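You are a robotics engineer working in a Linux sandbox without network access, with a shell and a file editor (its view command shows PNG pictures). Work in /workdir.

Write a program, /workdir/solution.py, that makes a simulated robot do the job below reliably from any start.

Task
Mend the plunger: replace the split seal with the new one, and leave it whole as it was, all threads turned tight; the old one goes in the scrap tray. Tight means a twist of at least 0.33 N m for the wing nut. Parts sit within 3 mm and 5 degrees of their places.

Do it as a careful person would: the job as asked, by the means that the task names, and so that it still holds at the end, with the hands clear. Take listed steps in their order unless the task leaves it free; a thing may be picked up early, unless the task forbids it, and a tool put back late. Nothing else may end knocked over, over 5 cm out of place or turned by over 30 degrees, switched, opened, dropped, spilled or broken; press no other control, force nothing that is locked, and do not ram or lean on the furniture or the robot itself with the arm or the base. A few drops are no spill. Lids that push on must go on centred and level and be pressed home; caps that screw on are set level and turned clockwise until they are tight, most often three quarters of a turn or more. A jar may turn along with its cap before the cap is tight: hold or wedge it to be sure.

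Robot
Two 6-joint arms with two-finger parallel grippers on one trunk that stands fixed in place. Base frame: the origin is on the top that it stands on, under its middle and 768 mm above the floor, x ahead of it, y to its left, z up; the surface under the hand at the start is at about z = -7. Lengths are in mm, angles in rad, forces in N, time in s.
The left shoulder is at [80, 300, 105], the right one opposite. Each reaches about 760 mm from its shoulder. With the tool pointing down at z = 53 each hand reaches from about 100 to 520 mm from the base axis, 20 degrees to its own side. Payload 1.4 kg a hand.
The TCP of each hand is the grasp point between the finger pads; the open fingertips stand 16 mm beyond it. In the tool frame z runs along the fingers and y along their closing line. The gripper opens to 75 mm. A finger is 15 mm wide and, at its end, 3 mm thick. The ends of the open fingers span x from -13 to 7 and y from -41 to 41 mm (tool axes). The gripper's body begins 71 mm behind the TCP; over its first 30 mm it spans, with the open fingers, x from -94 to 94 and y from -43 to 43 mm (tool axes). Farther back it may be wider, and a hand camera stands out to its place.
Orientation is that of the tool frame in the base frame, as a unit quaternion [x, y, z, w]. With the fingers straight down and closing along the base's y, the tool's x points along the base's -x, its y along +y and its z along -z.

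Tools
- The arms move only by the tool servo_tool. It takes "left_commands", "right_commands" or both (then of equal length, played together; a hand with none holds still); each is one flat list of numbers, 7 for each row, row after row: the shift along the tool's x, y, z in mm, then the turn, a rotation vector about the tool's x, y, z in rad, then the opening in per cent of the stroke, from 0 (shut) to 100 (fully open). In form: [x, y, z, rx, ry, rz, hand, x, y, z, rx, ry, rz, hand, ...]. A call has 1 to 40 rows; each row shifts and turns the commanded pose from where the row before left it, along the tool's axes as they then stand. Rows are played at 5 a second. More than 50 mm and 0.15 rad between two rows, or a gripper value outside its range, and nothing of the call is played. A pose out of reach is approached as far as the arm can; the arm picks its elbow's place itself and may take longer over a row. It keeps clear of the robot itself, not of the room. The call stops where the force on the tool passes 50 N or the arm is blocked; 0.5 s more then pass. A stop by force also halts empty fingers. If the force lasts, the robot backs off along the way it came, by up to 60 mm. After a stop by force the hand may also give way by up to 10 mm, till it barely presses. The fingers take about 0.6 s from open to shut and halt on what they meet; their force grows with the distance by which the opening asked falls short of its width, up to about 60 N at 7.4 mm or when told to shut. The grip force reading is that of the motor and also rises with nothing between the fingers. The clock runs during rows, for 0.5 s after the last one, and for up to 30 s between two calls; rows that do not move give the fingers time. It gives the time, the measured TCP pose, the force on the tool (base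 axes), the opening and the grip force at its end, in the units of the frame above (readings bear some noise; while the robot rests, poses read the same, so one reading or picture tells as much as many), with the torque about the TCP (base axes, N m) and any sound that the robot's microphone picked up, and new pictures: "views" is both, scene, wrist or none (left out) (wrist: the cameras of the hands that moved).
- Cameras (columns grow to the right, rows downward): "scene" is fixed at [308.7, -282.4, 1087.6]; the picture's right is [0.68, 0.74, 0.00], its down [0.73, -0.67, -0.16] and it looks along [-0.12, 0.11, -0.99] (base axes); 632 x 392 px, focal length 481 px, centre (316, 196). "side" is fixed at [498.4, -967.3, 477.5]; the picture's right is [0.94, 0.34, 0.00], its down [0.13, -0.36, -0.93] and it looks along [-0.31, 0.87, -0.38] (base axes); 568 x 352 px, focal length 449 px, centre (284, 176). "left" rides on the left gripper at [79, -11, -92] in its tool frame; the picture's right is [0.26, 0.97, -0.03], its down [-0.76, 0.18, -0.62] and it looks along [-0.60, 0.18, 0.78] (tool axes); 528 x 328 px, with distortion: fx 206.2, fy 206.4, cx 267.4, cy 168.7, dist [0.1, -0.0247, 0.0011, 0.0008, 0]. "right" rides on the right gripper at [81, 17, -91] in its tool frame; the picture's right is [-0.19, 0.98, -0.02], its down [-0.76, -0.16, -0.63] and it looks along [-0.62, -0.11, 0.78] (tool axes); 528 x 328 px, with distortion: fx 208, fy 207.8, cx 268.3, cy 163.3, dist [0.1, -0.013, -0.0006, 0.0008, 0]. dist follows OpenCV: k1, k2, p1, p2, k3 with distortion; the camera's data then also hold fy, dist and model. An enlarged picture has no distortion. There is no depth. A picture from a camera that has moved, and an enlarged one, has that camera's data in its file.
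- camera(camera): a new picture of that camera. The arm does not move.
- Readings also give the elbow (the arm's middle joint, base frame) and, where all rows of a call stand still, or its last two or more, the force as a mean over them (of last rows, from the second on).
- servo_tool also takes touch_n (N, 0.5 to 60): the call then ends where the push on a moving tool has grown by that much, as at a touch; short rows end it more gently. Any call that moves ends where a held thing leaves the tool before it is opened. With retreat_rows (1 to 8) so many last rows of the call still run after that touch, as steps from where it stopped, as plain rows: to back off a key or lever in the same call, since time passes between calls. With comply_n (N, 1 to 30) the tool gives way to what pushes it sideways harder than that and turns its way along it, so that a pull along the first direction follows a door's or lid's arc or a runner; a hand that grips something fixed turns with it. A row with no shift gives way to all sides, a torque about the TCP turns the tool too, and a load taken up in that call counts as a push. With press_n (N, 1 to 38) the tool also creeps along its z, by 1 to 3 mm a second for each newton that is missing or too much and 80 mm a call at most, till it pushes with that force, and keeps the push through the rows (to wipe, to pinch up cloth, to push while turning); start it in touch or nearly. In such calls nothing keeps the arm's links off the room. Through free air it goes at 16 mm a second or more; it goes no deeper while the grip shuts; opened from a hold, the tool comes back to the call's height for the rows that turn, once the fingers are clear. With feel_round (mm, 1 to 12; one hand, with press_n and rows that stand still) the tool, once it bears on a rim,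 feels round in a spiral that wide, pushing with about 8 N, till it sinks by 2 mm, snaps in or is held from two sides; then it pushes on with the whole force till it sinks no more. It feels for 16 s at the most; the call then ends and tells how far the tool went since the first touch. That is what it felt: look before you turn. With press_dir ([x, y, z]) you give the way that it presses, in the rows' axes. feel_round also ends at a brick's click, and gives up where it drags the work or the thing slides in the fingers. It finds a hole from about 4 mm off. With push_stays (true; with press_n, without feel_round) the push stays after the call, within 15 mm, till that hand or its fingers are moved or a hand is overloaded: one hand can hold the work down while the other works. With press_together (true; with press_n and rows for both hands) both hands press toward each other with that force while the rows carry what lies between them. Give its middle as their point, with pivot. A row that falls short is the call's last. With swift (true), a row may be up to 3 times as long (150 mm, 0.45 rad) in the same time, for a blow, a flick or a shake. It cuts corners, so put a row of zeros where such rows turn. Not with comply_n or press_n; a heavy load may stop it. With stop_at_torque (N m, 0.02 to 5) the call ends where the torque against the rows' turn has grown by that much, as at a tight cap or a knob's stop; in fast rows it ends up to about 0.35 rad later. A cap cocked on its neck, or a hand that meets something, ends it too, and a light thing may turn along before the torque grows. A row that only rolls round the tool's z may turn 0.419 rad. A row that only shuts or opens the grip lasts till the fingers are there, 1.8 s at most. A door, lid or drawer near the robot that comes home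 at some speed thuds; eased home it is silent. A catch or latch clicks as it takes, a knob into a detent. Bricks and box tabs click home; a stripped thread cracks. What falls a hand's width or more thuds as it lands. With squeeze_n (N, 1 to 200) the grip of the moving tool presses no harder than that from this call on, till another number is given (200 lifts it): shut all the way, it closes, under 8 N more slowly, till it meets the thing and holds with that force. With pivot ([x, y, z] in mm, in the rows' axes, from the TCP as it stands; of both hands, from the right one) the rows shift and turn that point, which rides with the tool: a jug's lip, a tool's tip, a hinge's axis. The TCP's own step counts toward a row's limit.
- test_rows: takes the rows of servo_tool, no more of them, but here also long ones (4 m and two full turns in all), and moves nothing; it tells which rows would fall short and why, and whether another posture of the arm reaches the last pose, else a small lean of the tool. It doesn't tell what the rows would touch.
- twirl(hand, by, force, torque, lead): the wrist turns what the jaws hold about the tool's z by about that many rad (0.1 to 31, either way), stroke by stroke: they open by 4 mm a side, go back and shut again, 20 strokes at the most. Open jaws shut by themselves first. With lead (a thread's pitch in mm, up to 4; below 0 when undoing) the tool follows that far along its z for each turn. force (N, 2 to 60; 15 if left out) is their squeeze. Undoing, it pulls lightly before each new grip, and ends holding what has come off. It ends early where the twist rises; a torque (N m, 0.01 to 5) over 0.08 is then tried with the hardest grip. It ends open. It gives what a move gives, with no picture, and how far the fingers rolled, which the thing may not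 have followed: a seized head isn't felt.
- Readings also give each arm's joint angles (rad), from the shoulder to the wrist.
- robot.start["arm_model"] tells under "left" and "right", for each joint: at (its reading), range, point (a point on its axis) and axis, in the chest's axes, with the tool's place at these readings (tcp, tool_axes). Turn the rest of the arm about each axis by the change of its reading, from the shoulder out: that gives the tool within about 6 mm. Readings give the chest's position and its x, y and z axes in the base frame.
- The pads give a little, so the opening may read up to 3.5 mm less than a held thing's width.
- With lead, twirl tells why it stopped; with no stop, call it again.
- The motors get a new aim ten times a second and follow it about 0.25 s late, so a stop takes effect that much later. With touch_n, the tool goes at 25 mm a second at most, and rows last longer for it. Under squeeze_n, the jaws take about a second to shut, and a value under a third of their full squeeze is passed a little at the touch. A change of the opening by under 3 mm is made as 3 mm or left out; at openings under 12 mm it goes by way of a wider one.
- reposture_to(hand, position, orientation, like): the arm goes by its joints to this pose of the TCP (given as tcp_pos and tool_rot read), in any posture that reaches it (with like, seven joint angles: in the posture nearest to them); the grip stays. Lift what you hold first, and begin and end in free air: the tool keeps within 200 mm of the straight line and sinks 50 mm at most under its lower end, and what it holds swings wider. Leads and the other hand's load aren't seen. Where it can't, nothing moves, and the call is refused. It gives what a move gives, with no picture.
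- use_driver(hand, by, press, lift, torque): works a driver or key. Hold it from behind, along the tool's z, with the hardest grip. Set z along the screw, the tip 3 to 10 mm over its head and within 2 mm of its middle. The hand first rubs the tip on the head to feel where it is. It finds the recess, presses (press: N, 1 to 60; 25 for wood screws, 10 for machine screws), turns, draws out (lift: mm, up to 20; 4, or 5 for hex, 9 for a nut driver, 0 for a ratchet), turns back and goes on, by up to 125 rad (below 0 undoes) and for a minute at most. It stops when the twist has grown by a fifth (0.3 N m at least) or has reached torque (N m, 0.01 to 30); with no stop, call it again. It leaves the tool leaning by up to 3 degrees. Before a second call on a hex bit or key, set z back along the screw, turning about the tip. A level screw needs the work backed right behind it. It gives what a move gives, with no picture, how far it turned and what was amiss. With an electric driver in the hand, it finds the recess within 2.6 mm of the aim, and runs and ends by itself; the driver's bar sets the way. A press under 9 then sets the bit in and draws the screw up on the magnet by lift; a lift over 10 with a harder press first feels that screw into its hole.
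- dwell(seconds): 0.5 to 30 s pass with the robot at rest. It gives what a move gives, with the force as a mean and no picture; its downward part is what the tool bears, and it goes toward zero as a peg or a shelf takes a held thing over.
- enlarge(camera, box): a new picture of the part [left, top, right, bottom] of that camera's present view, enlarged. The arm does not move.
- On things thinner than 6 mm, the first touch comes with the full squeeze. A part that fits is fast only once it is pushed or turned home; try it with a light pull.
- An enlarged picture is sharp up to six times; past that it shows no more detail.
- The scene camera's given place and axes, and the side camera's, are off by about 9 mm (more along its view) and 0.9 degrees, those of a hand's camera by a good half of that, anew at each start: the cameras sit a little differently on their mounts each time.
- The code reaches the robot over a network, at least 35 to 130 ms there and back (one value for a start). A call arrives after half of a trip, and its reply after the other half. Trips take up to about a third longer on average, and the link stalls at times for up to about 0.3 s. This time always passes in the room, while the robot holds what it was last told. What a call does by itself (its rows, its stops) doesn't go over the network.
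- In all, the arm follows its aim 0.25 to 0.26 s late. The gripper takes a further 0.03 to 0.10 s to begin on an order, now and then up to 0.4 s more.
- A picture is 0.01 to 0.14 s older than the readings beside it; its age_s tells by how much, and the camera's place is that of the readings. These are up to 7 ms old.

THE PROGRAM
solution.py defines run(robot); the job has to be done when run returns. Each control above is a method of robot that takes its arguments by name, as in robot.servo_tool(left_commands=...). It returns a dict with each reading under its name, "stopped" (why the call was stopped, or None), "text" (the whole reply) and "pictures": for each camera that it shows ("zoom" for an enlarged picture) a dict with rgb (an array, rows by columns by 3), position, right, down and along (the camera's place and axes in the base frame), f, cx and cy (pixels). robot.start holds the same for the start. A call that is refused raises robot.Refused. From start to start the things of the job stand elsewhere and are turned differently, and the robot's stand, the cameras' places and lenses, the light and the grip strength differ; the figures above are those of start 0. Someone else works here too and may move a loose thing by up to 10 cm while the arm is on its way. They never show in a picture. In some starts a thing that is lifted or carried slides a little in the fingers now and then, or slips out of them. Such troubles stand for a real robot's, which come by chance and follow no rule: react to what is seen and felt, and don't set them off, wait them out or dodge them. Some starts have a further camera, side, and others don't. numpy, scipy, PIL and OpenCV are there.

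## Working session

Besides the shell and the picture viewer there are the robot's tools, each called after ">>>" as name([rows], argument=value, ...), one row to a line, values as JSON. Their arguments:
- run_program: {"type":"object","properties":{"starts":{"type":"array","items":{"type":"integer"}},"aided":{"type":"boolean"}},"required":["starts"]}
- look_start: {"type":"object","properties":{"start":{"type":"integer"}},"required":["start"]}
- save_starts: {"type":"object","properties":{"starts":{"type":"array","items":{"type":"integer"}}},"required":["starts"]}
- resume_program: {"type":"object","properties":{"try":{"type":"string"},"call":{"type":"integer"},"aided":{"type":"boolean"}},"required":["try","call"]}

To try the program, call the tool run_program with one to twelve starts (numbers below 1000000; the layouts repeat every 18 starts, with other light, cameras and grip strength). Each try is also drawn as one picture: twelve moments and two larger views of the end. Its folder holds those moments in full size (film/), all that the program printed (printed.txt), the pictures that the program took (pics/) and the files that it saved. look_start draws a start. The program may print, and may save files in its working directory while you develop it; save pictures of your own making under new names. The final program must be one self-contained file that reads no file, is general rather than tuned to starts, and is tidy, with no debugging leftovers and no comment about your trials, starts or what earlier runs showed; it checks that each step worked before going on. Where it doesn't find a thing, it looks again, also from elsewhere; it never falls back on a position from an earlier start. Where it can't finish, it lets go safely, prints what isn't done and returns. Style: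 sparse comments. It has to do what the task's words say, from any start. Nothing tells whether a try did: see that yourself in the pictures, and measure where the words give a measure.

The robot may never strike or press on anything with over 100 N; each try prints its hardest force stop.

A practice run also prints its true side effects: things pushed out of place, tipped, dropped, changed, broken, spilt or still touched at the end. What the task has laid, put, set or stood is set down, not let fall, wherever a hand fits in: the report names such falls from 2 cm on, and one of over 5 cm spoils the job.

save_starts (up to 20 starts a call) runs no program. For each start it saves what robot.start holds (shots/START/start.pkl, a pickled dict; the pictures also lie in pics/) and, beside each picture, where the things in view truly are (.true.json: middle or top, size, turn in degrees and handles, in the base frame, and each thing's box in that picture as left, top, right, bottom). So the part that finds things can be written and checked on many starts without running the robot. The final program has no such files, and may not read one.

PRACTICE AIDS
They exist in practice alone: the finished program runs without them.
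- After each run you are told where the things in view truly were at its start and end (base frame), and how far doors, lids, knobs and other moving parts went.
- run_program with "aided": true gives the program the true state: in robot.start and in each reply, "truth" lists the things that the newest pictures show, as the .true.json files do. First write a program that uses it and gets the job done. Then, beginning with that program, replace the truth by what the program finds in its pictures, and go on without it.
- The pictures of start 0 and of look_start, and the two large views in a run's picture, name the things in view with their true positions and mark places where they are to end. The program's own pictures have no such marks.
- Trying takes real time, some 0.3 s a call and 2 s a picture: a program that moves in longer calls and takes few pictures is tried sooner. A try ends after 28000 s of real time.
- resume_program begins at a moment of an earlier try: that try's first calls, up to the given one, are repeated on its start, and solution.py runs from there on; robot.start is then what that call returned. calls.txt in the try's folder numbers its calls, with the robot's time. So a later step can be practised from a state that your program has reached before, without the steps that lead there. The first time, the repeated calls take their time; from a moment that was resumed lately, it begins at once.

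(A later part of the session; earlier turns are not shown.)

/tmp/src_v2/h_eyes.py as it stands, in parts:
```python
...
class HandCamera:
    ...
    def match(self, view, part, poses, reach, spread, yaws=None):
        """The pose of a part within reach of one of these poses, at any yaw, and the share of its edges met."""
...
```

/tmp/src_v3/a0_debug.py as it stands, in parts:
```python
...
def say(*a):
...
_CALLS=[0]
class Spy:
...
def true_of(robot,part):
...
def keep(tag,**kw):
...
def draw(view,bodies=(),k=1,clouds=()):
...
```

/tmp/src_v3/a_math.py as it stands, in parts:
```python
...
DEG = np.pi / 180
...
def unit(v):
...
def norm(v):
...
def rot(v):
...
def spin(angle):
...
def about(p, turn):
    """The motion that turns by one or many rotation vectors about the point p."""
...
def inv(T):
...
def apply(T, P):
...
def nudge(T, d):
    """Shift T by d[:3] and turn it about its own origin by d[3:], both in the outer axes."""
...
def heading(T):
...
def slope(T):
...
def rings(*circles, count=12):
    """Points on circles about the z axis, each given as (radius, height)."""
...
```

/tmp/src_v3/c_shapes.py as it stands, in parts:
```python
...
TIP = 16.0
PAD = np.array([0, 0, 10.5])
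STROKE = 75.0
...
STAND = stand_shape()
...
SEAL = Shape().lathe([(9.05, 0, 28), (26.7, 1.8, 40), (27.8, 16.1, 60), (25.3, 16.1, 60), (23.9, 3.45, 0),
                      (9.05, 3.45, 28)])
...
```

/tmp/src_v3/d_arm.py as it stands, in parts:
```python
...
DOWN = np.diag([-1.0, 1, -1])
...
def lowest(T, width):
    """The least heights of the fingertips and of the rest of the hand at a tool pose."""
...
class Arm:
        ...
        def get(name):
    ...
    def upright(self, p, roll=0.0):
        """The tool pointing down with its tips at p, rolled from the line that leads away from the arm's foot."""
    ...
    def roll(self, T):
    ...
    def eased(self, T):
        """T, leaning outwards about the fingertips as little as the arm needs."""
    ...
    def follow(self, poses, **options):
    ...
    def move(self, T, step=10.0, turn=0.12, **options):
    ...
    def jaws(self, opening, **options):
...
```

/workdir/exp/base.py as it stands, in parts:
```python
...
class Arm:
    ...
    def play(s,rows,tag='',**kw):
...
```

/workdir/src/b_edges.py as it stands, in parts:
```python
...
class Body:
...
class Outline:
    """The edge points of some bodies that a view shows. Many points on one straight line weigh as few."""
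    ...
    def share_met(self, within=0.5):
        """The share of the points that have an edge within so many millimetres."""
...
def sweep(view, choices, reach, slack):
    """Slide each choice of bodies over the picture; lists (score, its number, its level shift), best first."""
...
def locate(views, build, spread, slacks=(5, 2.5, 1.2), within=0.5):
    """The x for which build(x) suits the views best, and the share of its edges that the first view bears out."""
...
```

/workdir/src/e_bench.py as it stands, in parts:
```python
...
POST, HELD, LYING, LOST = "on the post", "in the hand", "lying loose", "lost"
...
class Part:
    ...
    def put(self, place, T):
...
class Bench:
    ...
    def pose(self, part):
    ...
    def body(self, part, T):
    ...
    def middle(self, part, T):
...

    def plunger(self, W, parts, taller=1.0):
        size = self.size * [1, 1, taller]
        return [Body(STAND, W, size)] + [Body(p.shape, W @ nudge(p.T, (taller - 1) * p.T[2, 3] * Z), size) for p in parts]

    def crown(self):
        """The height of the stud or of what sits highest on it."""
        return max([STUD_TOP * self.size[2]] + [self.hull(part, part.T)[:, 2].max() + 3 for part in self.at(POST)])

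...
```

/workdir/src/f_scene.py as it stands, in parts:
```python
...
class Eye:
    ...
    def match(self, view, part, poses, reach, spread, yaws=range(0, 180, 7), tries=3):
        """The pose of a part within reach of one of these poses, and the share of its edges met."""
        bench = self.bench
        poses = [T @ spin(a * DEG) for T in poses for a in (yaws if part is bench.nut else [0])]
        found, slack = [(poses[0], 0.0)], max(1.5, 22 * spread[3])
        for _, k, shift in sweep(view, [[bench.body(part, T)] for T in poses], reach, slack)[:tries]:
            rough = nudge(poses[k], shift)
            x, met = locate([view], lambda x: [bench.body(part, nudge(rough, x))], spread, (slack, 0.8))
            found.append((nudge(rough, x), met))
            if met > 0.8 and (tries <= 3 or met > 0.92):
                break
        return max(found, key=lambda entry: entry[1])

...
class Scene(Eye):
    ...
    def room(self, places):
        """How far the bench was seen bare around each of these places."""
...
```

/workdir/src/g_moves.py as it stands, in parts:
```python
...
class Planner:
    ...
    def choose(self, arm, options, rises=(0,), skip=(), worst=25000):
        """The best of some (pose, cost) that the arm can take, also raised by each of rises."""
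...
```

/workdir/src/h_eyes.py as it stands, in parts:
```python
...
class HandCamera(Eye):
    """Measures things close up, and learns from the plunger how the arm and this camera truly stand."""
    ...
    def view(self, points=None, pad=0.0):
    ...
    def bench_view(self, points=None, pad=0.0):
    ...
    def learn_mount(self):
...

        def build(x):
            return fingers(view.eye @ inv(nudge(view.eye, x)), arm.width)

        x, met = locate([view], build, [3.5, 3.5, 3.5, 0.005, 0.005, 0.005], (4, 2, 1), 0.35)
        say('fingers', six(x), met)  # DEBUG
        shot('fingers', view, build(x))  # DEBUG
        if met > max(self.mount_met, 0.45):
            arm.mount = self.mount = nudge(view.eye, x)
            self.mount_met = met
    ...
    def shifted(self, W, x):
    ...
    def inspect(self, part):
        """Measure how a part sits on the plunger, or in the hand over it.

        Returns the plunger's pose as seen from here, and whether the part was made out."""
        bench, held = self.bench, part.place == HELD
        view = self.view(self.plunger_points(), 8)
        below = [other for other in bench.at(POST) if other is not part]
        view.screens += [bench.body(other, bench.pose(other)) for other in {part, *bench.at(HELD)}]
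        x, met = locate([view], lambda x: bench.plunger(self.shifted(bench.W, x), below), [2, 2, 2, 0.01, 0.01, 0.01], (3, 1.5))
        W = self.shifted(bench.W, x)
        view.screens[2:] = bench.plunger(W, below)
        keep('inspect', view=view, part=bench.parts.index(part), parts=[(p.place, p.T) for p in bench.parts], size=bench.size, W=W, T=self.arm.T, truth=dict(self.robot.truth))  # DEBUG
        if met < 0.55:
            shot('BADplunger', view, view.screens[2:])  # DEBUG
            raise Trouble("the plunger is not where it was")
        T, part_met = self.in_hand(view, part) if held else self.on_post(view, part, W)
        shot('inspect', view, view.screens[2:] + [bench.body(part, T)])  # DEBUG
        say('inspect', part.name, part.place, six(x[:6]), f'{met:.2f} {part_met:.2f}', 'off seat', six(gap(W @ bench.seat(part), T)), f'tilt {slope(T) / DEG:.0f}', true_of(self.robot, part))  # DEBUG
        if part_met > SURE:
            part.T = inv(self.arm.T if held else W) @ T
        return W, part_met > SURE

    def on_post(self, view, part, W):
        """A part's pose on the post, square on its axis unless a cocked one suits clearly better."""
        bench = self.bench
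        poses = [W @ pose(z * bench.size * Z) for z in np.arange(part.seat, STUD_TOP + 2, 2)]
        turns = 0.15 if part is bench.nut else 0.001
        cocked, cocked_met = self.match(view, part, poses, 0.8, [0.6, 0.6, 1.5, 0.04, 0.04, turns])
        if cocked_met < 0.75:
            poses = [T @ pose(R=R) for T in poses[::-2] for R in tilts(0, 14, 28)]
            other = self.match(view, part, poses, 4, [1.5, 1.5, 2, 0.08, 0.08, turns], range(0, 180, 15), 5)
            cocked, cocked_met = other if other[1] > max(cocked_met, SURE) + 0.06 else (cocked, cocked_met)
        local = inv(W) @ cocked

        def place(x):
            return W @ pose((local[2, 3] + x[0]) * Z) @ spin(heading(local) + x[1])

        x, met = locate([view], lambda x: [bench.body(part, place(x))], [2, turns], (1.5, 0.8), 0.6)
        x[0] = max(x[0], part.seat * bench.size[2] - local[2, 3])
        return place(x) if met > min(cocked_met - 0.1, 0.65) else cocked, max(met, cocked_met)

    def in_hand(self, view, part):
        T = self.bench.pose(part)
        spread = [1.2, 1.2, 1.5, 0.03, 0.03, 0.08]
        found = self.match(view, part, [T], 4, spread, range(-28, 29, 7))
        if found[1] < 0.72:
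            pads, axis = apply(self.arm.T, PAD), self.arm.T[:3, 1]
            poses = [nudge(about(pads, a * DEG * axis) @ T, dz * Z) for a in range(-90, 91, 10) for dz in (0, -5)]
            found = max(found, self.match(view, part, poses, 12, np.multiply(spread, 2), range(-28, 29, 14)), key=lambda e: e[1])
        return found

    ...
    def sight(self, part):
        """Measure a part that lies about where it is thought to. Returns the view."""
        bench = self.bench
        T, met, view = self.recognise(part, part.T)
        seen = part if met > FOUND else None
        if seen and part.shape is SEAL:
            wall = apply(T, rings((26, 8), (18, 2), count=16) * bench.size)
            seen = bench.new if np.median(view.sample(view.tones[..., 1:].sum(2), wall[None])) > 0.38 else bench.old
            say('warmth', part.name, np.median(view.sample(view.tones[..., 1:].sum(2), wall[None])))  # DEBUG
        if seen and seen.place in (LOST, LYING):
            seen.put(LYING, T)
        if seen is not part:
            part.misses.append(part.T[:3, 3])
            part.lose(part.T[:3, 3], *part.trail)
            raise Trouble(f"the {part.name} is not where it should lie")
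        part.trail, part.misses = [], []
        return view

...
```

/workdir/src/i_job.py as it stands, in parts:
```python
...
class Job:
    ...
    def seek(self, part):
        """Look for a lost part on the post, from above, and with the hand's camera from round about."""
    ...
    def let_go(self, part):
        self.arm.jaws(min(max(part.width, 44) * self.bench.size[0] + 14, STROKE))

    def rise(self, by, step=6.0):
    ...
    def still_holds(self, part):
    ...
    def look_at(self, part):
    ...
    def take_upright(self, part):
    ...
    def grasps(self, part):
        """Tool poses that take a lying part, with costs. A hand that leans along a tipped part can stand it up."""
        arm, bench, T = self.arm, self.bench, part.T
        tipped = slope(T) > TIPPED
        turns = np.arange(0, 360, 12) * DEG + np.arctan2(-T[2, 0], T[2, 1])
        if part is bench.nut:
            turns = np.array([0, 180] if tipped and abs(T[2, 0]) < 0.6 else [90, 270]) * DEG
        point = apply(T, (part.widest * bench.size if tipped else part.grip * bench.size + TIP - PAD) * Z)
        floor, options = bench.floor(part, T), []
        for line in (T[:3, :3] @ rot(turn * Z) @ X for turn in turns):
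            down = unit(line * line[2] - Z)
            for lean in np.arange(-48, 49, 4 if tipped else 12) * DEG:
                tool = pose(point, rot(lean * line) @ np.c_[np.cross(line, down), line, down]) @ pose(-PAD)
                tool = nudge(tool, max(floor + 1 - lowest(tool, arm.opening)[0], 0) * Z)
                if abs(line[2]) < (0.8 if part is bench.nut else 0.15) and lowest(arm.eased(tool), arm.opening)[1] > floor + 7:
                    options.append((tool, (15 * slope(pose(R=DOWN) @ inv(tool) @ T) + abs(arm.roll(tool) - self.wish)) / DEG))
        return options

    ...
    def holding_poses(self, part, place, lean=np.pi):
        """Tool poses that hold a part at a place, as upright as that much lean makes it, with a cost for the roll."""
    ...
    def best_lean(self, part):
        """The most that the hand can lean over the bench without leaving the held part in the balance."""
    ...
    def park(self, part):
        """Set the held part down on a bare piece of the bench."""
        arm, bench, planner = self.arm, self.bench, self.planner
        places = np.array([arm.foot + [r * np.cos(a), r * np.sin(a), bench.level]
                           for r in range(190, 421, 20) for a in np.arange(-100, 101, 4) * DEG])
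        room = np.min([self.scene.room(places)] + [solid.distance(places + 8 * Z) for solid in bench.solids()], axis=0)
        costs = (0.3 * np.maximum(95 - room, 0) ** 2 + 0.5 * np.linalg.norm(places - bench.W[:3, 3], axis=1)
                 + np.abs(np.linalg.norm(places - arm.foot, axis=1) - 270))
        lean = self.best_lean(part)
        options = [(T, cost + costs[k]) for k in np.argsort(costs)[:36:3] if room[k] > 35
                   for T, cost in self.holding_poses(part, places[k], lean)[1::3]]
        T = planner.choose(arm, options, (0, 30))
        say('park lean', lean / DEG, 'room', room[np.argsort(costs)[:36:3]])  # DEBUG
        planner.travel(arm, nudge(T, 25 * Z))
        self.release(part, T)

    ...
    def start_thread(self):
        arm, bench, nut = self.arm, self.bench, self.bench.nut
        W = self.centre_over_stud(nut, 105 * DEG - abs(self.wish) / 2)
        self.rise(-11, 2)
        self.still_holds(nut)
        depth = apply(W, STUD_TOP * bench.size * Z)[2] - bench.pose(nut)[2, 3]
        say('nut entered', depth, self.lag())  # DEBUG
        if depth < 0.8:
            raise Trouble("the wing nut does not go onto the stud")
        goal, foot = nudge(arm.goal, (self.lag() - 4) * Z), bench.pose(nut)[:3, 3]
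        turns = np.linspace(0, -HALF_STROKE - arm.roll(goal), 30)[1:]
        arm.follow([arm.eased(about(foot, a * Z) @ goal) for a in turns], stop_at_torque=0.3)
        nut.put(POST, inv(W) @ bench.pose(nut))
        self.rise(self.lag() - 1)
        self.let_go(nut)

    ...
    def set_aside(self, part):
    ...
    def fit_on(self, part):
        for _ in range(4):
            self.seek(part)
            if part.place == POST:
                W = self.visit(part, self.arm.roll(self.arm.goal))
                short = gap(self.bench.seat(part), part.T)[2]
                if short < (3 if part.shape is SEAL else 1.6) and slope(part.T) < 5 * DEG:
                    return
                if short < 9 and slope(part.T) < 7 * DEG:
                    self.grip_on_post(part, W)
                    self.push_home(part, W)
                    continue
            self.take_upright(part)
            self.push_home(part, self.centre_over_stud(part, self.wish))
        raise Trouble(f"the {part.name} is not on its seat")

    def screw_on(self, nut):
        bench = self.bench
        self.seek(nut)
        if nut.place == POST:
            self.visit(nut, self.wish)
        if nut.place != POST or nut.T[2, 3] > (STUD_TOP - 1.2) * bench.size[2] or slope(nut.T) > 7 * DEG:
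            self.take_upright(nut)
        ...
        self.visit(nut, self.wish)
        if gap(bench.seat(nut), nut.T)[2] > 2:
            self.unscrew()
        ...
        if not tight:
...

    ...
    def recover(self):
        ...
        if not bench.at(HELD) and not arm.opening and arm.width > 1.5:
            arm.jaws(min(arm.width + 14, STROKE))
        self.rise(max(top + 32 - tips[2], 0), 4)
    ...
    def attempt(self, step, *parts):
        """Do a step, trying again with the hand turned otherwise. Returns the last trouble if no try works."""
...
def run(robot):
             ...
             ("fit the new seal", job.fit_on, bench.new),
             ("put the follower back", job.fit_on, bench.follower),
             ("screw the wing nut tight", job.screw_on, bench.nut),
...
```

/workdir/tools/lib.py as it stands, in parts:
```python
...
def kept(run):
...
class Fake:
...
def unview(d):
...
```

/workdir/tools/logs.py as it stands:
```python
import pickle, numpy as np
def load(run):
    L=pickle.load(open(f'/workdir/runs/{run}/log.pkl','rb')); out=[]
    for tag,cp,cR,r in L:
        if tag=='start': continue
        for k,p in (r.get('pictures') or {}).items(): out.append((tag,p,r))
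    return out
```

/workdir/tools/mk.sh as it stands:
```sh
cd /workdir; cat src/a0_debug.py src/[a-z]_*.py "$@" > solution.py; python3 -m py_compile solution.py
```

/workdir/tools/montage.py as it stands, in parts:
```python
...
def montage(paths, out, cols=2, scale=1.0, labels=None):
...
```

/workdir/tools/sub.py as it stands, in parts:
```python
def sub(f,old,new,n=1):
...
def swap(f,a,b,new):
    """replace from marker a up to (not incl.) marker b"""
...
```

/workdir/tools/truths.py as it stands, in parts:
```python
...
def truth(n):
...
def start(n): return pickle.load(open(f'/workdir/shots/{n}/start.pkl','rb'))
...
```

```bash
cd /workdir && cat > /tmp/ed.py <<'E'
exec(open('/workdir/tools/sub.py').read())
swap('h_eyes.py','        local = inv(W) @ cocked\n','    def in_hand','''        local = inv(W) @ cocked
        ray = local[:3, 3] - apply(inv(W), view.eye[:3, 3])
        height = local[2, 3] - ray[2] * (local[:2, 3] @ ray[:2]) / (ray[:2] @ ray[:2])

        def place(x):
            return W @ pose((height + x[0]) * Z) @ spin(heading(local) + x[1])

        x, met = locate([view], lambda x: [bench.body(part, place(x))], [2, turns], (1.5, 0.8), 0.6)
        x[0] = max(x[0], part.seat * bench.size[2] - height)
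        return place(x) if met > min(cocked_met - 0.1, 0.65) else cocked, max(met, cocked_met)

''')
sub('f_scene.py','''        for _, k, shift in sweep(view, [[bench.body(part, T)] for T in poses], reach, slack)[:tries]:
''','''        hits = sweep(view, [[bench.body(part, T)] for T in poses], reach, slack)
        for _, k, shift in [hit for hit in hits if norm(hit[2]) < 2 * reach + 8][:tries]:
''')
sub('i_job.py','''        self.arm.jaws(min(max(part.width, 44) * self.bench.size[0] + 14, STROKE))
''','''        """Open clear of the nut's wings, but not against the wall of the seal around the follower."""
        width = {self.bench.nut: 60, self.bench.follower: 37}.get(part, 72)
        self.arm.jaws(min(width * self.bench.size[0], STROKE))
''')
swap('i_job.py','        for line in (T[:3, :3] @ rot(turn','        return options','''        lines = rot(turns[:, None] * Z) @ X @ T[:3, :3].T
        for line in unit(lines[np.abs(lines[:, 2]) < (0.8 if part is bench.nut else 0.15)] * [1, 1, 0]):
            for lean in np.arange(-48, 49, 4 if tipped else 12) * DEG:
                tool = pose(point, rot(lean * line) @ np.c_[np.cross(Z, line), line, -Z]) @ pose(-PAD)
                clearance = lowest(tool, arm.opening)[0] - floor
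                tool = nudge(tool, -Z * (clearance if tipped and part is bench.nut else min(clearance - 1, 0)))
                if lowest(arm.eased(tool), arm.opening)[1] > floor + 7:
                    options.append((tool, (15 * slope(pose(R=DOWN) @ inv(tool) @ T) + abs(arm.roll(tool) - self.wish)) / DEG))
''')
swap('i_job.py','        lean = self.best_lean(part)\n','        T = planner.choose(arm, options, (0, 30))','''        lean = self.best_lean(part)
        # a part that stays tipped is easiest to stand up with its top towards the arm
        options = [(T, cost + costs[k] + 600 * (T @ part.T)[:3, 2] @ unit(places[k] - arm.foot))
                   for k in np.argsort(costs)[:36:3] if room[k] > 35
                   for T, cost in self.holding_poses(part, places[k], lean)[1::3]]
''')
sub('i_job.py','''        self.rise(-11, 2)
        self.still_holds(nut)
''','''        self.rise(-11, 2)
        arm.follow([arm.eased(nudge(arm.goal, aside)) for aside in rings((2, 0), (3.5, 0), (1.5, 0), (0, 0))[:37]])
        self.still_holds(nut)
''')
sub('i_job.py','if short < (3 if part.shape is SEAL else 1.6) and slope','if short < 3 and slope')
sub('i_job.py','nut.T)[2] > 2:','nut.T)[2] > 2.5:')
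sub('i_job.py','arm.jaws(min(arm.width + 14, STROKE))','arm.jaws(min(arm.width + 9, STROKE))')
sub('i_job.py','''    def screw_on(self, nut):''','''    def put_back(self, follower):
        seal = self.bench.new
        self.seek(seal)
        if seal.place != POST:
            if follower.place != LYING:
                self.set_aside(follower)
            self.fit_on(seal)
        self.fit_on(follower)
        self.look_at(seal)

    def screw_on(self, nut):''')
sub('i_job.py','job.fit_on, bench.follower','job.put_back, bench.follower')
E
python3 /tmp/ed.py && sh tools/mk.sh && time OMP_NUM_THREADS=1 python3 tools/t9.py runs/025_start{22,101}
```

```text
025_start22 | wing n=53 med=6.2 max=2.2 cocked=27 low=0.84 | foll n=2 med=6.9 max=0.4 cocked=0 low=0.88 | new  n=1 med=6.1 max=0.0 cocked=0 low=0.97
025_start101 | wing n=22 med=1.3 max=0.8 cocked=0 low=0.92 | foll n=5 med=4.1 max=3.6 cocked=1 low=0.80 | spli n=1 med=1.5 max=0.0 cocked=0 low=1.00 | new  n=1 med=1.6 max=0.0 cocked=0 low=0.95
real	1m8.974s
user	1m41.259s
sys	0m1.069s
```

```bash
cd /workdir && cat > /tmp/t.py <<'E'
exec(open('/workdir/tools/lib.py').read())
shot=keep=say=lambda *a,**k:None
ims=[]
for tag,call,d in kept('025_start22'):
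    if tag!='inspect' or d['parts'][d['part']][0]!=POST or not 640<call<690: continue
    e=HandCamera.__new__(HandCamera); e.bench=b=Bench(Fake(0)); b.size,b.W=d['size'],d['W']; v=unview(d['view']); part=b.parts[d['part']]
    W=d['W']; T,met=e.on_post(v,part,W); L=inv(W)@T
    sc=[Outline(v,[b.body(part,W@pose((L[2,3]+dz)*Z)@spin(heading(L)))]).share_met(.6) for dz in np.arange(-4,4.1,1)]
    print(call,L[:3,3],round(met,2),np.array(sc),b.size)
    best=W@pose((L[2,3]+np.argmax(sc)-4)*Z)@spin(heading(L))
    im=draw(v,[b.body(part,best)]+v.screens[2:],2); ims.append(im)
montage(ims[:4],'/tmp/m.png',2)
E
python3 /tmp/t.py; grep -h "^learnt\|^study\|^fingers" runs/025_start22/log.txt; python3 -c "
import sys; sys.path.insert(0,'tools')
from truths import truth
t=truth(22)
for k in t: print(k if isinstance(t,list) else (k,t[k]))" | cut -c1-200 | grep -i "nut\|follower\|seal"
```

```text
643 [  0.27  -0.64 105.42] 0.92 [0.41 0.41 0.38 0.39 0.46 0.43 0.43 0.43 0.37] [0.84 0.84 0.99]
650 [  1.77   0.05 102.63] 0.87 [0.43 0.44 0.41 0.46 0.41 0.38 0.51 0.5  0.5 ] [0.84 0.84 0.99]
656 [  1.81   0.01 101.97] 0.92 [0.37 0.41 0.44 0.44 0.36 0.36 0.43 0.44 0.41] [0.84 0.84 0.99]
666 [  1.04  -0.23 102.31] 0.91 [0.36 0.38 0.45 0.43 0.43 0.53 0.45 0.4  0.39] [0.84 0.84 0.99]
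673 [  1.91  -0.01 100.72] 0.88 [0.35 0.37 0.41 0.47 0.37 0.46 0.5  0.5  0.53] [0.84 0.84 0.99]
679 [ -1.22  -1.41 103.37] 0.88 [0.47 0.38 0.47 0.46 0.46 0.47 0.38 0.43 0.4 ] [0.84 0.84 0.99]
686 [ -0.45  -1.02 101.88] 0.89 [0.41 0.41 0.37 0.51 0.44 0.48 0.39 0.42 0.38] [0.84 0.84 0.99]
fingers [0.1 -1.5 -7.4 | 0.2 -0.1 -0.0] 0.8401615023612976
study [3.7 -4.6 -3.1 | -0.5 0.1 1.2] 0.9875240381930662 0.8594091534614563
learnt [-0.05 -0.09 -0.13 -0.17 -0.24  0.58] [ 208.66 -194.99   -4.31] [0.83 0.83 0.98] 0.1150122266362142
study [0.4 0.1 1.4 | 0.3 0.1 0.1] 0.9749044524386009 0.8177571892738342
learnt [-0.05  0.08 -0.06 -0.33 -0.05  0.62] [ 210.03 -195.26   -4.16] [0.83 0.83 0.98] 1.2417889148875056
study [-1.5 -0.4 -1.6 | -0.1 0.3 -0.1] 0.9808899708613689 0.8077803254127502
learnt [ 0.01 -0.01 -0.2  -0.26 -0.03  0.97] [ 209.8  -195.02   -4.4 ] [0.84 0.84 0.98] 4.105870912449699
study [-0.5 0.5 -0.8 | 0.1 -0.1 0.1] 0.9883798185693106 0.8465784192085266
learnt [-0.01 -0.36 -0.19  0.1  -0.03  0.91] [ 208.37 -195.89   -4.75] [0.84 0.84 0.99] 5.374860924891444
('new seal', {'name': 'new seal', 'centre': [307.0, -172.0, 2.0], 'size': [47.0, 46.0, 16.0], 'yaw': -49.0, 'tilt': 0, 'foot_top_z': [-6.0, 10.0]})
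('brass follower', {'name': 'brass follower', 'centre': [207.0, -196.0, 77.0], 'size': [38.0, 36.0, 25.0], 'yaw': -88.0, 'tilt': 0, 'foot_top_z': [64.0, 89.0]})
('wing nut', {'name': 'wing nut', 'centre': [207.0, -196.0, 99.0], 'size': [37.0, 16.0, 19.0], 'yaw': -88.0, 'tilt': 0, 'foot_top_z': [89.0, 109.0]})
('split seal', {'name': 'split seal', 'centre': [207.0, -196.0, 69.0], 'size': [47.0, 46.0, 16.0], 'yaw': -88.0, 'tilt': 0, 'foot_top_z': [61.0, 77.0]})
```

View /tmp/m.png

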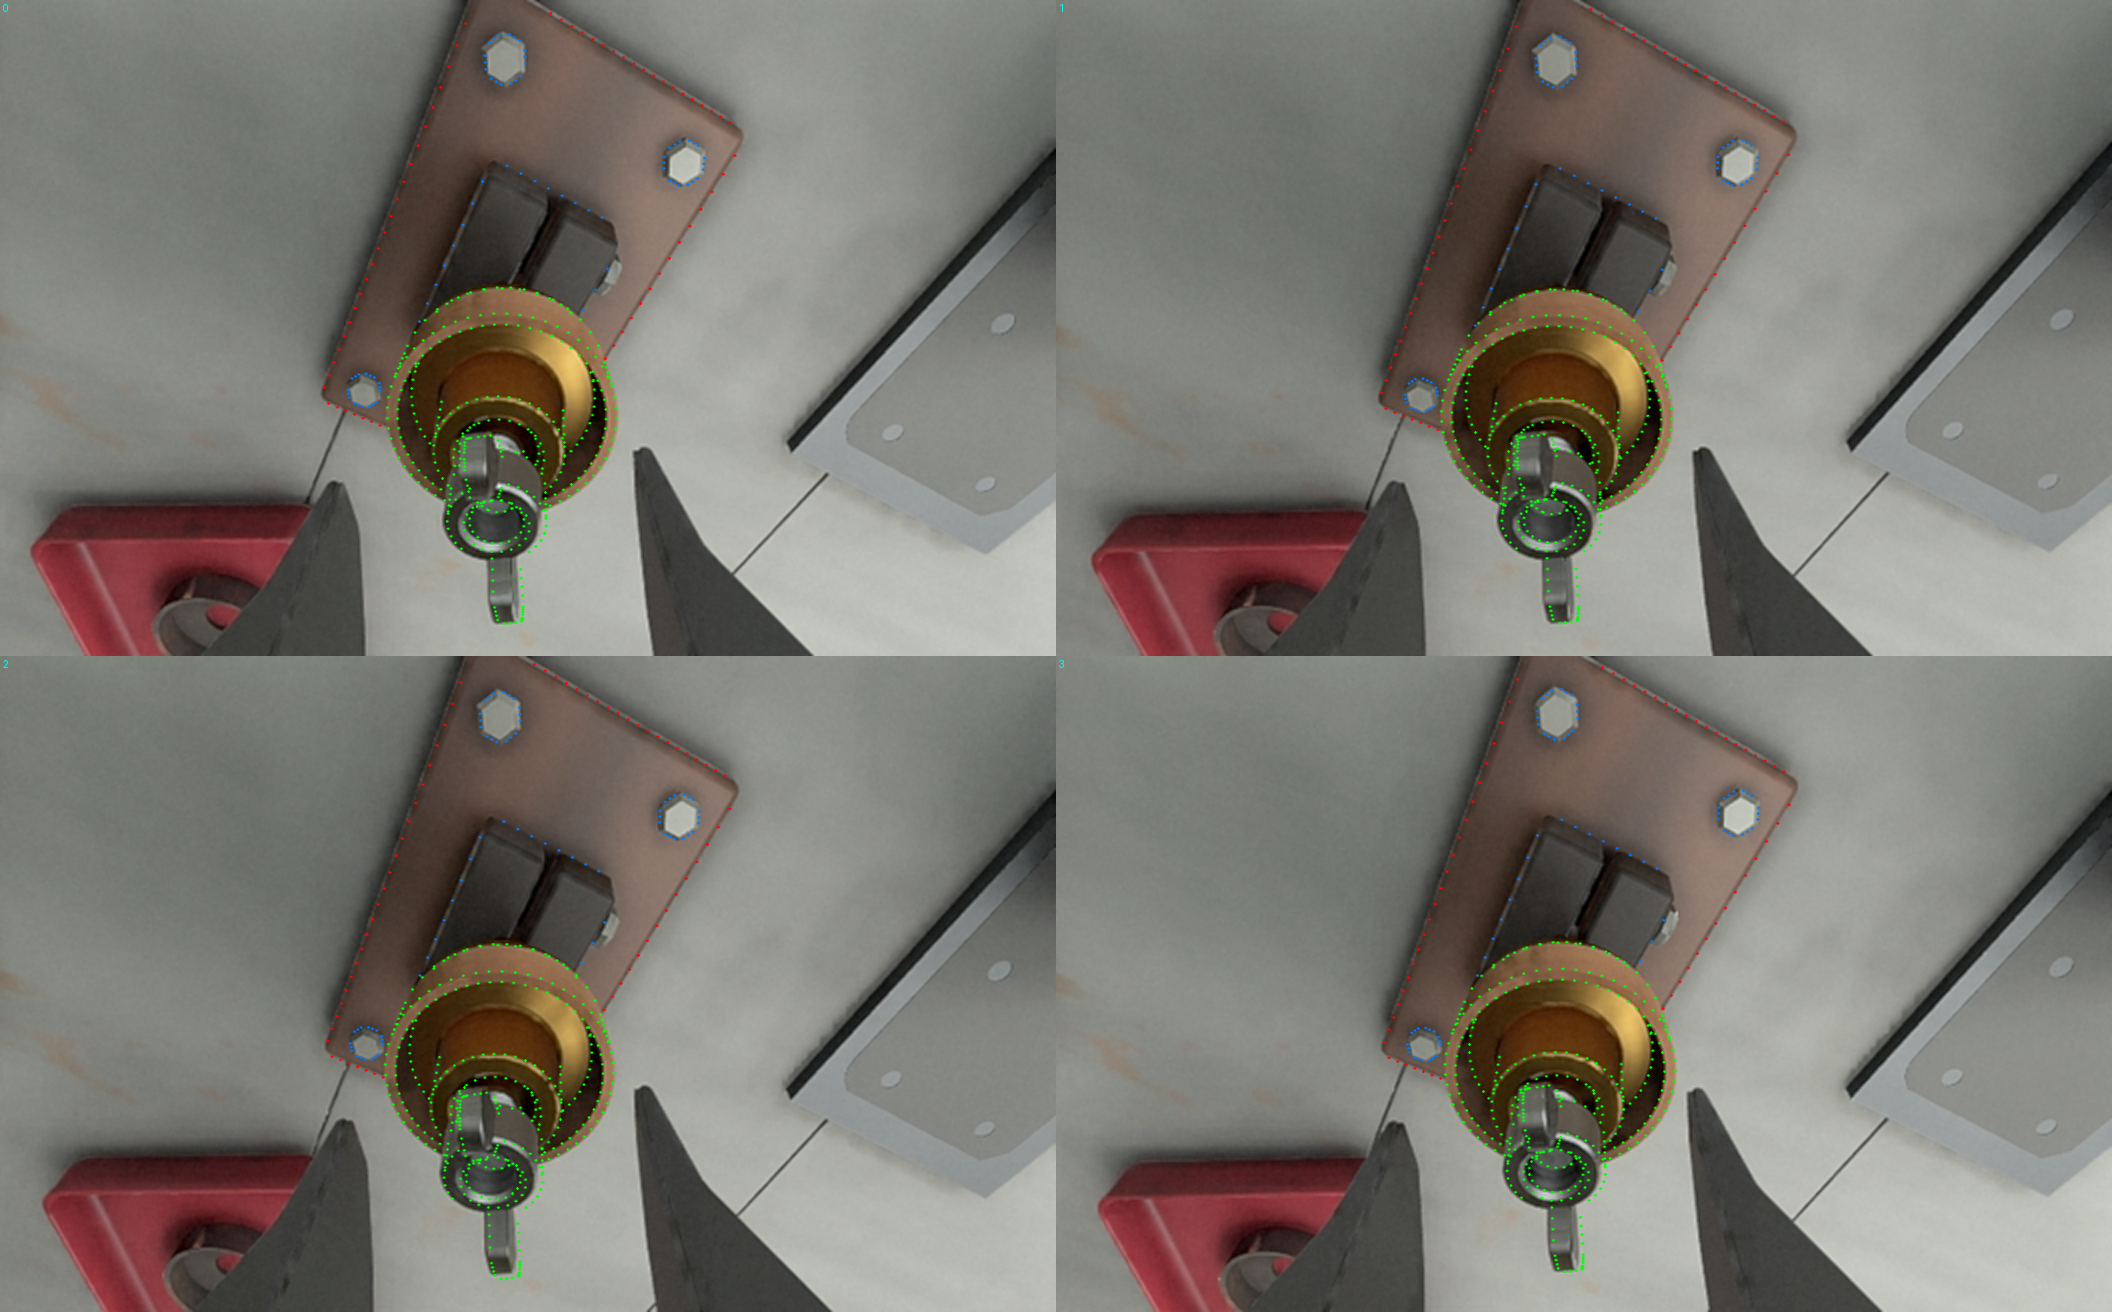

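```bash
cd /workdir && cat > tools/t9.py <<'E'
# replay kept 'inspect' views of the nut on the post: t9.py run...
exec(open('/workdir/tools/lib.py').read())
shot=keep=say=true_of=lambda *a,**k:None
from multiprocessing import Pool
def one(run):
    run=run.split('/')[-1]; r=[]; K=kept(run); W0=[d['W'] for t,c,d in K if t=='recognise'][0]
    K=[d for tag,call,d in K if tag=='inspect' and d['parts'][d['part']][0]==POST and d['part']==3 and d['parts'][1][0]==POST]
    for d in K[:12:2]:
        e=HandCamera.__new__(HandCamera); e.bench=b=Bench(Fake(0)); b.size,b.W=d['size'],W0; v=unview(d['view']); v.screens=v.screens[:2]; part=b.parts[d['part']]
        for p,s in zip(b.parts,d['parts']): p.put(*s)
        e.view=lambda *a:v; e.arm=b.arm=type('A',(),dict(T=d['T'])); e.robot=type('R',(),dict(truth={}))
        W,ok=e.inspect(part); tr=d['truth'].get(part.name)
        T,met=e.match(v,part,[W@part.T],1,[.6,.6,1.5,.02,.02,.05],[0]); L=inv(W)@T; ray=L[:3,3]-apply(inv(W),v.eye[:3,3])
        r.append((b.middle(part,part.T)[2]-tr['centre'][2],L[:3,3]@unit(np.cross(ray,Z))))
    r=np.array(r).reshape(-1,2)
    return f"{run} dz={r[:,0].round(1)} aside={r[:,1].round(1)}"
with Pool(2) as p: print(*p.map(one,sys.argv[1:]),sep='\n')
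E
OMP_NUM_THREADS=1 python3 tools/t9.py runs/025_start{22,31,25,32,33,23}
cat > /tmp/ed.py <<'E'
exec(open('/workdir/tools/sub.py').read())
sub('h_eyes.py','return W @ pose((height + x[0]) * Z) @ spin(heading(local) + x[1])','return W @ pose((height + x[0]) * Z + x[1] * unit(np.cross(ray, Z))) @ spin(heading(local) + x[2])')
sub('h_eyes.py','[2, turns], (1.5, 0.8), 0.6)','[2, 0.5, turns], (1.5, 0.8), 0.6)')
swap('h_eyes.py','        x, met = locate([view], lambda x: bench.plunger(self.shifted(bench.W, x), below)',"        keep('inspect'",'''
        def build(x):
            return bench.plunger(self.shifted(bench.W, x[:6]), below, play=x[6:])

        x, met = locate([view], build, [2, 2, 2, 0.005, 0.005, 0.01, 0.6, 0.6], (3, 1.5))
        W = self.shifted(bench.W, x[:6])
        view.screens[2:] = build(x)
''')
swap('e_bench.py','    def plunger(self, W','    def crown','''    def plunger(self, W, parts, taller=1.0, play=(0, 0)):
        """The stand and these parts on it, which may sit off its axis by some play."""
        size = self.size * [1, 1, taller]
        return [Body(STAND, W, size)] + [Body(part.shape, W @ nudge(part.T, [*play, (taller - 1) * part.T[2, 3]]), size)
                                         for part in parts]

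''')
E
python3 /tmp/ed.py; OMP_NUM_THREADS=1 python3 tools/t9.py runs/025_start{22,31,25,32,33,23}
```

```text
025_start22 dz=[115.    4.    5.7   7.8   4.8   7.2] aside=[-1.2  0.6  0.6  0.8  0.5  0.6]
025_start31 dz=[95.8 -1.  -1.3 -1.7 -1.  -1.4] aside=[-1.  -0.1 -0.1 -0.2 -0.2 -0.2]
025_start25 dz=[7.8 8.3 8.  7.7 8.4 7.7] aside=[ 0.3  0.2  0.3  0.3  0.3 -0.4]
025_start32 dz=[100.5   4.5   4.3   4.8   4.6   4.3] aside=[-0.6 -0.3 -0.4 -0.2 -0.3 -0.3]
025_start33 dz=[6.5 6.7 6.6 6.5 7.  6. ] aside=[0.2 0.4 0.2 0.2 0.3 0.3]
025_start23 dz=[123.4   7.7   8.4   6.5   7.    7.4] aside=[ 0.5 -0.9 -0.8 -0.9 -0.8 -0.9]
025_start22 dz=[115.    5.9   6.2   5.9   6.5   5.9] aside=[-1.2  0.   0.1  0.1  0.2  0.3]
025_start31 dz=[95.8 -1.1 -1.2 -1.7 -1.  -1.3] aside=[-1.1 -0.2 -0.1 -0.2 -0.2 -0.2]
025_start25 dz=[6.9 7.5 7.1 7.2 7.4 6.7] aside=[-0.5 -0.5 -0.2 -0.3 -0.4  0.1]
025_start32 dz=[100.5   4.2   3.7   4.4   4.5   3.9] aside=[0.  0.2 0.1 0.3 0.3 0.3]
025_start33 dz=[6.3 6.8 6.5 7.  7.1 6.7] aside=[0.3 0.4 0.2 0.1 0.3 0.3]
025_start23 dz=[123.4   7.7   6.8   7.4   6.9   7.1] aside=[ 0.4 -0.4 -0.3 -0.3 -0.3 -0.2]
```

```bash
cd /workdir && cat > exp/x4.py <<'E'

# practice: tip parts over on purpose and stand them up again
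def run(robot):
    robot=Spy(robot); job=Job(robot); b=job.bench
    dice=np.random.default_rng(int(abs(robot.start['pictures']['scene']['position'][0])*100))
    for step in [(job.survey,),(job.calibrate,),(job.seek,b.new),(job.set_aside,b.nut),(job.set_aside,b.follower)]:
        if job.attempt(*step): return
    arm=job.arm; res=[]
    def spill(part):
        job.take_upright(part)
        p=apply(arm.T,TIP*Z); p[2]=b.level+dice.uniform(85,110)
        T=arm.upright(p,dice.uniform(-.3,.3))
        T=about(p,dice.uniform(70,100)*DEG*unit(np.cross(p-arm.foot,Z)))@T
        job.rise(90); keep0=arm.goal
        arm.move(T); arm.jaws(75); arm.jaws(75); arm.opening=0; arm.move(keep0)
    def again(part):
        if part.place==HELD: job.still_holds(part)
        job.take_upright(part); job.park(part)
    for part in (b.nut,b.new,b.follower,b.nut,b.new,b.nut):
        say('STEP spill',part.name)
        if job.attempt(spill,part): res.append('nospill'); break
        job.scene.bench_view(); t=true_of(robot,part); say('DROP',part.name,t); c=_CALLS[0]
        bad=job.attempt(again,part)
        res.append(f"{part.name[:4]} {t.split()[-1]} {'FAIL' if bad else 'ok'} {_CALLS[0]-c}")
        if bad: break
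    print(res)
E
sh tools/mk.sh exp/x4.py
```

```text
(no output)
```

>>> run_program(starts=[0,3,6,10,13,14,15,16], aided=true)

```text
start 0: the program ran to its end; ended at 2178 s after 1849 calls; force stops 0; side effects: none; picture: runs/026_start0/film.png
truly, at the start (base frame, mm): new seal middle [366.0, -375.0, 2.0], turned -122.0 degrees; brass follower middle [306.0, -184.0, 83.0], turned -48.0 degrees; wing nut middle [306.0, -184.0, 109.0], turned 113.0 degrees; split seal middle [306.0, -184.0, 75.0], turned -48.0 degrees; pump scrap top [123.0, -121.0, -3.0], turned -102.0 degrees; soap box middle [339.0, 490.0, 20.0], turned -7.0 degrees; leaflet middle [497.0, -87.0, 115.0], turned -48.0 degrees; mosquito coil box middle [266.0, 573.0, 58.0], turned -1.0 degrees; scrap tray middle [123.0, -121.0, 5.0], turned -102.0 degrees
truly, at the end (base frame, mm): new seal middle [198.0, 59.0, 2.0], turned -96.0 degrees; brass follower middle [239.0, -328.0, 12.0], turned -146.0 degrees; wing nut middle [270.0, -460.0, 3.0], turned -36.0 degrees; split seal middle [306.0, -183.0, 75.0], turned -50.0 degrees; pump scrap top [123.0, -121.0, -3.0], turned -102.0 degrees; soap box middle [339.0, 490.0, 20.0], turned -7.0 degrees; scrap tray middle [123.0, -121.0, 5.0], turned -102.0 degrees; mosquito coil box middle [266.0, 573.0, 58.0], turned -1.0 degrees; leaflet middle [497.0, -87.0, 115.0], turned -48.0 degrees
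['wing t0 ok 51', 'new  t180 ok 500', 'foll t111 FAIL 1061']

start 3: the program ran to its end; ended at 2091 s after 963 calls; force stops 1, the hardest at 70 N; side effects: none; picture: runs/026_start3/film.png
truly, at the start (base frame, mm): new seal middle [255.0, -337.0, 4.0], turned -86.0 degrees; brass follower middle [333.0, -260.0, 96.0], turned -43.0 degrees; wing nut middle [333.0, -260.0, 123.0], turned -43.0 degrees; split seal middle [333.0, -260.0, 86.0], turned -43.0 degrees; pump scrap top [179.0, -171.0, -1.0], turned -23.0 degrees; soap box middle [405.0, 308.0, 26.0], turned -91.0 degrees; leaflet middle [536.0, -181.0, 130.0], turned -35.0 degrees; mosquito coil box middle [201.0, 444.0, 68.0], turned -56.0 degrees; scrap tray middle [179.0, -171.0, 8.0], turned -23.0 degrees
truly, at the end (base frame, mm): new seal middle [433.0, -409.0, 4.0], turned -88.0 degrees; brass follower middle [257.0, -16.0, 10.0], turned -55.0 degrees; wing nut middle [398.0, -474.0, 4.0], turned -67.0 degrees; split seal middle [333.0, -260.0, 86.0], turned -43.0 degrees; pump scrap top [179.0, -171.0, -1.0], turned -23.0 degrees; soap box middle [405.0, 308.0, 26.0], turned -91.0 degrees; mosquito coil box middle [201.0, 444.0, 68.0], turned -56.0 degrees; leaflet middle [536.0, -181.0, 130.0], turned -35.0 degrees; scrap tray middle [179.0, -171.0, 8.0], turned -23.0 degrees
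['wing t0 ok 40', 'new  t0 ok 186', 'foll t107 ok 64', 'wing t90 FAIL 423']

start 6: the program ran to its end; ended at 920 s after 620 calls; force stops 0; side effects: pump nut is still touched; picture: runs/026_start6/film.png
truly, at the start (base frame, mm): new seal middle [341.0, -170.0, 2.0], turned 161.0 degrees; brass follower middle [239.0, -45.0, 76.0], turned -90.0 degrees; wing nut middle [239.0, -45.0, 100.0], turned -68.0 degrees; split seal middle [239.0, -45.0, 69.0], turned -90.0 degrees; pump scrap top [320.0, 218.0, -2.0], turned -112.0 degrees; scrap tray middle [320.0, 218.0, 6.0], turned -112.0 degrees; leaflet middle [584.0, -58.0, 117.0], turned -111.0 degrees; pump barrel middle [625.0, -525.0, 121.0], turned -97.0 degrees; soap box middle [729.0, 265.0, 11.0], turned -148.0 degrees; mosquito coil box middle [719.0, 430.0, 58.0], turned 0.0 degrees
truly, at the end (base frame, mm): new seal middle [382.0, -45.0, 2.0], turned 52.0 degrees; brass follower middle [117.0, -107.0, 7.0], turned 13.0 degrees; wing nut middle [214.0, -212.0, 286.0], turned -58.0 degrees; split seal middle [239.0, -46.0, 74.0], turned -91.0 degrees; pump scrap top [320.0, 218.0, -2.0], turned -112.0 degrees; scrap tray middle [320.0, 218.0, 6.0], turned -112.0 degrees; soap box middle [729.0, 265.0, 11.0], turned -148.0 degrees; mosquito coil box middle [719.0, 430.0, 58.0], turned 0.0 degrees; leaflet middle [584.0, -58.0, 117.0], turned -111.0 degrees
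['wing t0 ok 31', 'new  t0 ok 36', 'foll t111 ok 286', 'nospill']

start 10: the program ran to its end; ended at 1456 s after 567 calls; force stops 0; side effects: none; picture: runs/026_start10/film.png
truly, at the start (base frame, mm): new seal middle [366.0, -232.0, 4.0], turned 133.0 degrees; brass follower middle [294.0, -154.0, 78.0], turned -46.0 degrees; wing nut middle [294.0, -154.0, 102.0], turned 113.0 degrees; split seal middle [294.0, -154.0, 70.0], turned -46.0 degrees; pump scrap top [226.0, 89.0, 0.0], turned -3.0 degrees; soap box middle [407.0, 404.0, 48.0], turned -112.0 degrees; scrap tray middle [226.0, 89.0, 9.0], turned -3.0 degrees; leaflet middle [555.0, -41.0, 129.0], turned -48.0 degrees; mosquito coil box middle [238.0, 596.0, 16.0], turned -38.0 degrees
truly, at the end (base frame, mm): new seal middle [366.0, -232.0, 4.0], turned 133.0 degrees; brass follower middle [143.0, -61.0, 8.0], turned -7.0 degrees; wing nut middle [377.0, -339.0, 6.0], turned 97.0 degrees; split seal middle [294.0, -154.0, 71.0], turned -46.0 degrees; pump scrap top [226.0, 89.0, 0.0], turned -3.0 degrees; soap box middle [407.0, 404.0, 48.0], turned -112.0 degrees; scrap tray middle [226.0, 89.0, 9.0], turned -3.0 degrees; mosquito coil box middle [238.0, 596.0, 16.0], turned -38.0 degrees; leaflet middle [555.0, -41.0, 129.0], turned -48.0 degrees
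['wing t90 FAIL 398']

start 13: the program ran to its end; ended at 832 s after 528 calls; force stops 1, the hardest at 86 N; side effects: none; picture: runs/026_start13/film.png
truly, at the start (base frame, mm): new seal middle [212.0, 9.0, 7.0], turned -5.0 degrees; brass follower middle [235.0, 165.0, 78.0], turned -131.0 degrees; wing nut middle [235.0, 165.0, 101.0], turned 7.0 degrees; split seal middle [235.0, 165.0, 71.0], turned -131.0 degrees; pump scrap top [329.0, 282.0, 3.0], turned -106.0 degrees; scrap tray middle [329.0, 282.0, 11.0], turned -106.0 degrees; leaflet middle [419.0, 50.0, 120.0], turned -129.0 degrees; pump barrel middle [206.0, -398.0, 125.0], turned 134.0 degrees; soap box middle [778.0, 162.0, 42.0], turned -19.0 degrees
truly, at the end (base frame, mm): new seal middle [398.0, 449.0, 7.0], turned -71.0 degrees; brass follower middle [123.0, 58.0, 11.0], turned 85.0 degrees; wing nut middle [268.0, 469.0, 9.0], turned -140.0 degrees; split seal middle [237.0, 165.0, 77.0], turned -146.0 degrees; pump scrap top [329.0, 282.0, 3.0], turned -106.0 degrees; scrap tray middle [329.0, 282.0, 11.0], turned -106.0 degrees; pump barrel middle [206.0, -398.0, 125.0], turned 134.0 degrees; leaflet middle [419.0, 50.0, 120.0], turned -129.0 degrees
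['wing t90 ok 53', 'new  t0 ok 32', 'foll t17 ok 83', 'wing t0 ok 30', 'new  t0 ok 30', 'wing t0 ok 30']

start 14: the program ran to its end; ended at 987 s after 574 calls; force stops 0; side effects: pump nut was dropped, not set down; picture: runs/026_start14/film.png
truly, at the start (base frame, mm): new seal middle [215.0, -244.0, 3.0], turned -107.0 degrees; brass follower middle [220.0, -67.0, 70.0], turned -96.0 degrees; wing nut middle [220.0, -67.0, 90.0], turned -96.0 degrees; split seal middle [220.0, -67.0, 63.0], turned -96.0 degrees; pump scrap top [158.0, 85.0, -1.0], turned -118.0 degrees; soap box middle [618.0, 258.0, 22.0], turned -52.0 degrees; leaflet middle [534.0, -60.0, 116.0], turned -80.0 degrees; pump barrel middle [464.0, -580.0, 118.0], turned -123.0 degrees; mosquito coil box middle [664.0, 386.0, 13.0], turned -78.0 degrees; scrap tray middle [158.0, 85.0, 6.0], turned -118.0 degrees
truly, at the end (base frame, mm): new seal middle [237.0, -499.0, 3.0], turned -130.0 degrees; brass follower middle [325.0, -301.0, 6.0], turned 155.0 degrees; wing nut middle [354.0, -188.0, 4.0], turned 80.0 degrees; split seal middle [220.0, -66.0, 63.0], turned -95.0 degrees; pump scrap top [158.0, 85.0, -1.0], turned -118.0 degrees; leaflet middle [534.0, -60.0, 116.0], turned -80.0 degrees; soap box middle [618.0, 258.0, 22.0], turned -52.0 degrees; mosquito coil box middle [664.0, 386.0, 13.0], turned -78.0 degrees; scrap tray middle [158.0, 85.0, 6.0], turned -118.0 degrees; pump barrel middle [464.0, -580.0, 118.0], turned -123.0 degrees
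['wing t0 ok 66', 'new  t49 ok 51', 'foll t110 ok 87', 'wing t90 FAIL 75']

start 15: the program ran to its end; ended at 1455 s after 800 calls; force stops 0; side effects: none; picture: runs/026_start15/film.png
truly, at the start (base frame, mm): new seal middle [282.0, 64.0, 0.0], turned -24.0 degrees; brass follower middle [347.0, 213.0, 81.0], turned -135.0 degrees; wing nut middle [347.0, 213.0, 106.0], turned -57.0 degrees; split seal middle [347.0, 213.0, 72.0], turned -135.0 degrees; pump scrap top [456.0, 494.0, -5.0], turned -158.0 degrees; pump barrel middle [244.0, -425.0, 120.0], turned 144.0 degrees; scrap tray middle [456.0, 494.0, 5.0], turned -158.0 degrees; leaflet middle [625.0, 84.0, 125.0], turned -125.0 degrees
truly, at the end (base frame, mm): new seal middle [155.0, 86.0, 0.0], turned 8.0 degrees; brass follower middle [290.0, 454.0, 4.0], turned -49.0 degrees; wing nut middle [297.0, 344.0, 1.0], turned -169.0 degrees; split seal middle [347.0, 213.0, 73.0], turned -135.0 degrees; pump scrap top [456.0, 494.0, -5.0], turned -158.0 degrees; pump barrel middle [244.0, -425.0, 120.0], turned 144.0 degrees; scrap tray middle [456.0, 494.0, 5.0], turned -158.0 degrees; leaflet middle [625.0, 84.0, 125.0], turned -125.0 degrees
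['wing t180 ok 89', 'new  t180 ok 55', 'foll t108 ok 55', 'wing t0 ok 37', 'new  t0 ok 32', 'wing t180 ok 224']

start 16: the program ran to its end; ended at 420 s after 244 calls; force stops 0; side effects: pump cup is still touched; picture: runs/026_start16/film.png
truly, at the start (base frame, mm): new seal middle [205.0, -226.0, 6.0], turned 170.0 degrees; brass follower middle [265.0, -31.0, 82.0], turned -87.0 degrees; wing nut middle [265.0, -31.0, 105.0], turned 68.0 degrees; split seal middle [265.0, -31.0, 74.0], turned -87.0 degrees; pump scrap top [306.0, 236.0, 2.0], turned -89.0 degrees; scrap tray middle [306.0, 236.0, 11.0], turned -89.0 degrees; soap box middle [714.0, 347.0, 28.0], turned -41.0 degrees; leaflet middle [591.0, 18.0, 132.0], turned -88.0 degrees; pump barrel middle [690.0, -442.0, 140.0], turned 175.0 degrees; mosquito coil box middle [719.0, 523.0, 62.0], turned -46.0 degrees
truly, at the end (base frame, mm): new seal middle [196.0, -228.0, 205.0], turned 168.0 degrees; brass follower middle [128.0, -77.0, 10.0], turned -66.0 degrees; wing nut middle [334.0, -228.0, 7.0], turned 15.0 degrees; split seal middle [265.0, -31.0, 74.0], turned -87.0 degrees; pump scrap top [306.0, 236.0, 2.0], turned -89.0 degrees; scrap tray middle [306.0, 236.0, 11.0], turned -89.0 degrees; soap box middle [714.0, 347.0, 28.0], turned -41.0 degrees; leaflet middle [591.0, 18.0, 132.0], turned -88.0 degrees; mosquito coil box middle [719.0, 523.0, 62.0], turned -46.0 degrees
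['wing t0 ok 33', 'nospill']
```

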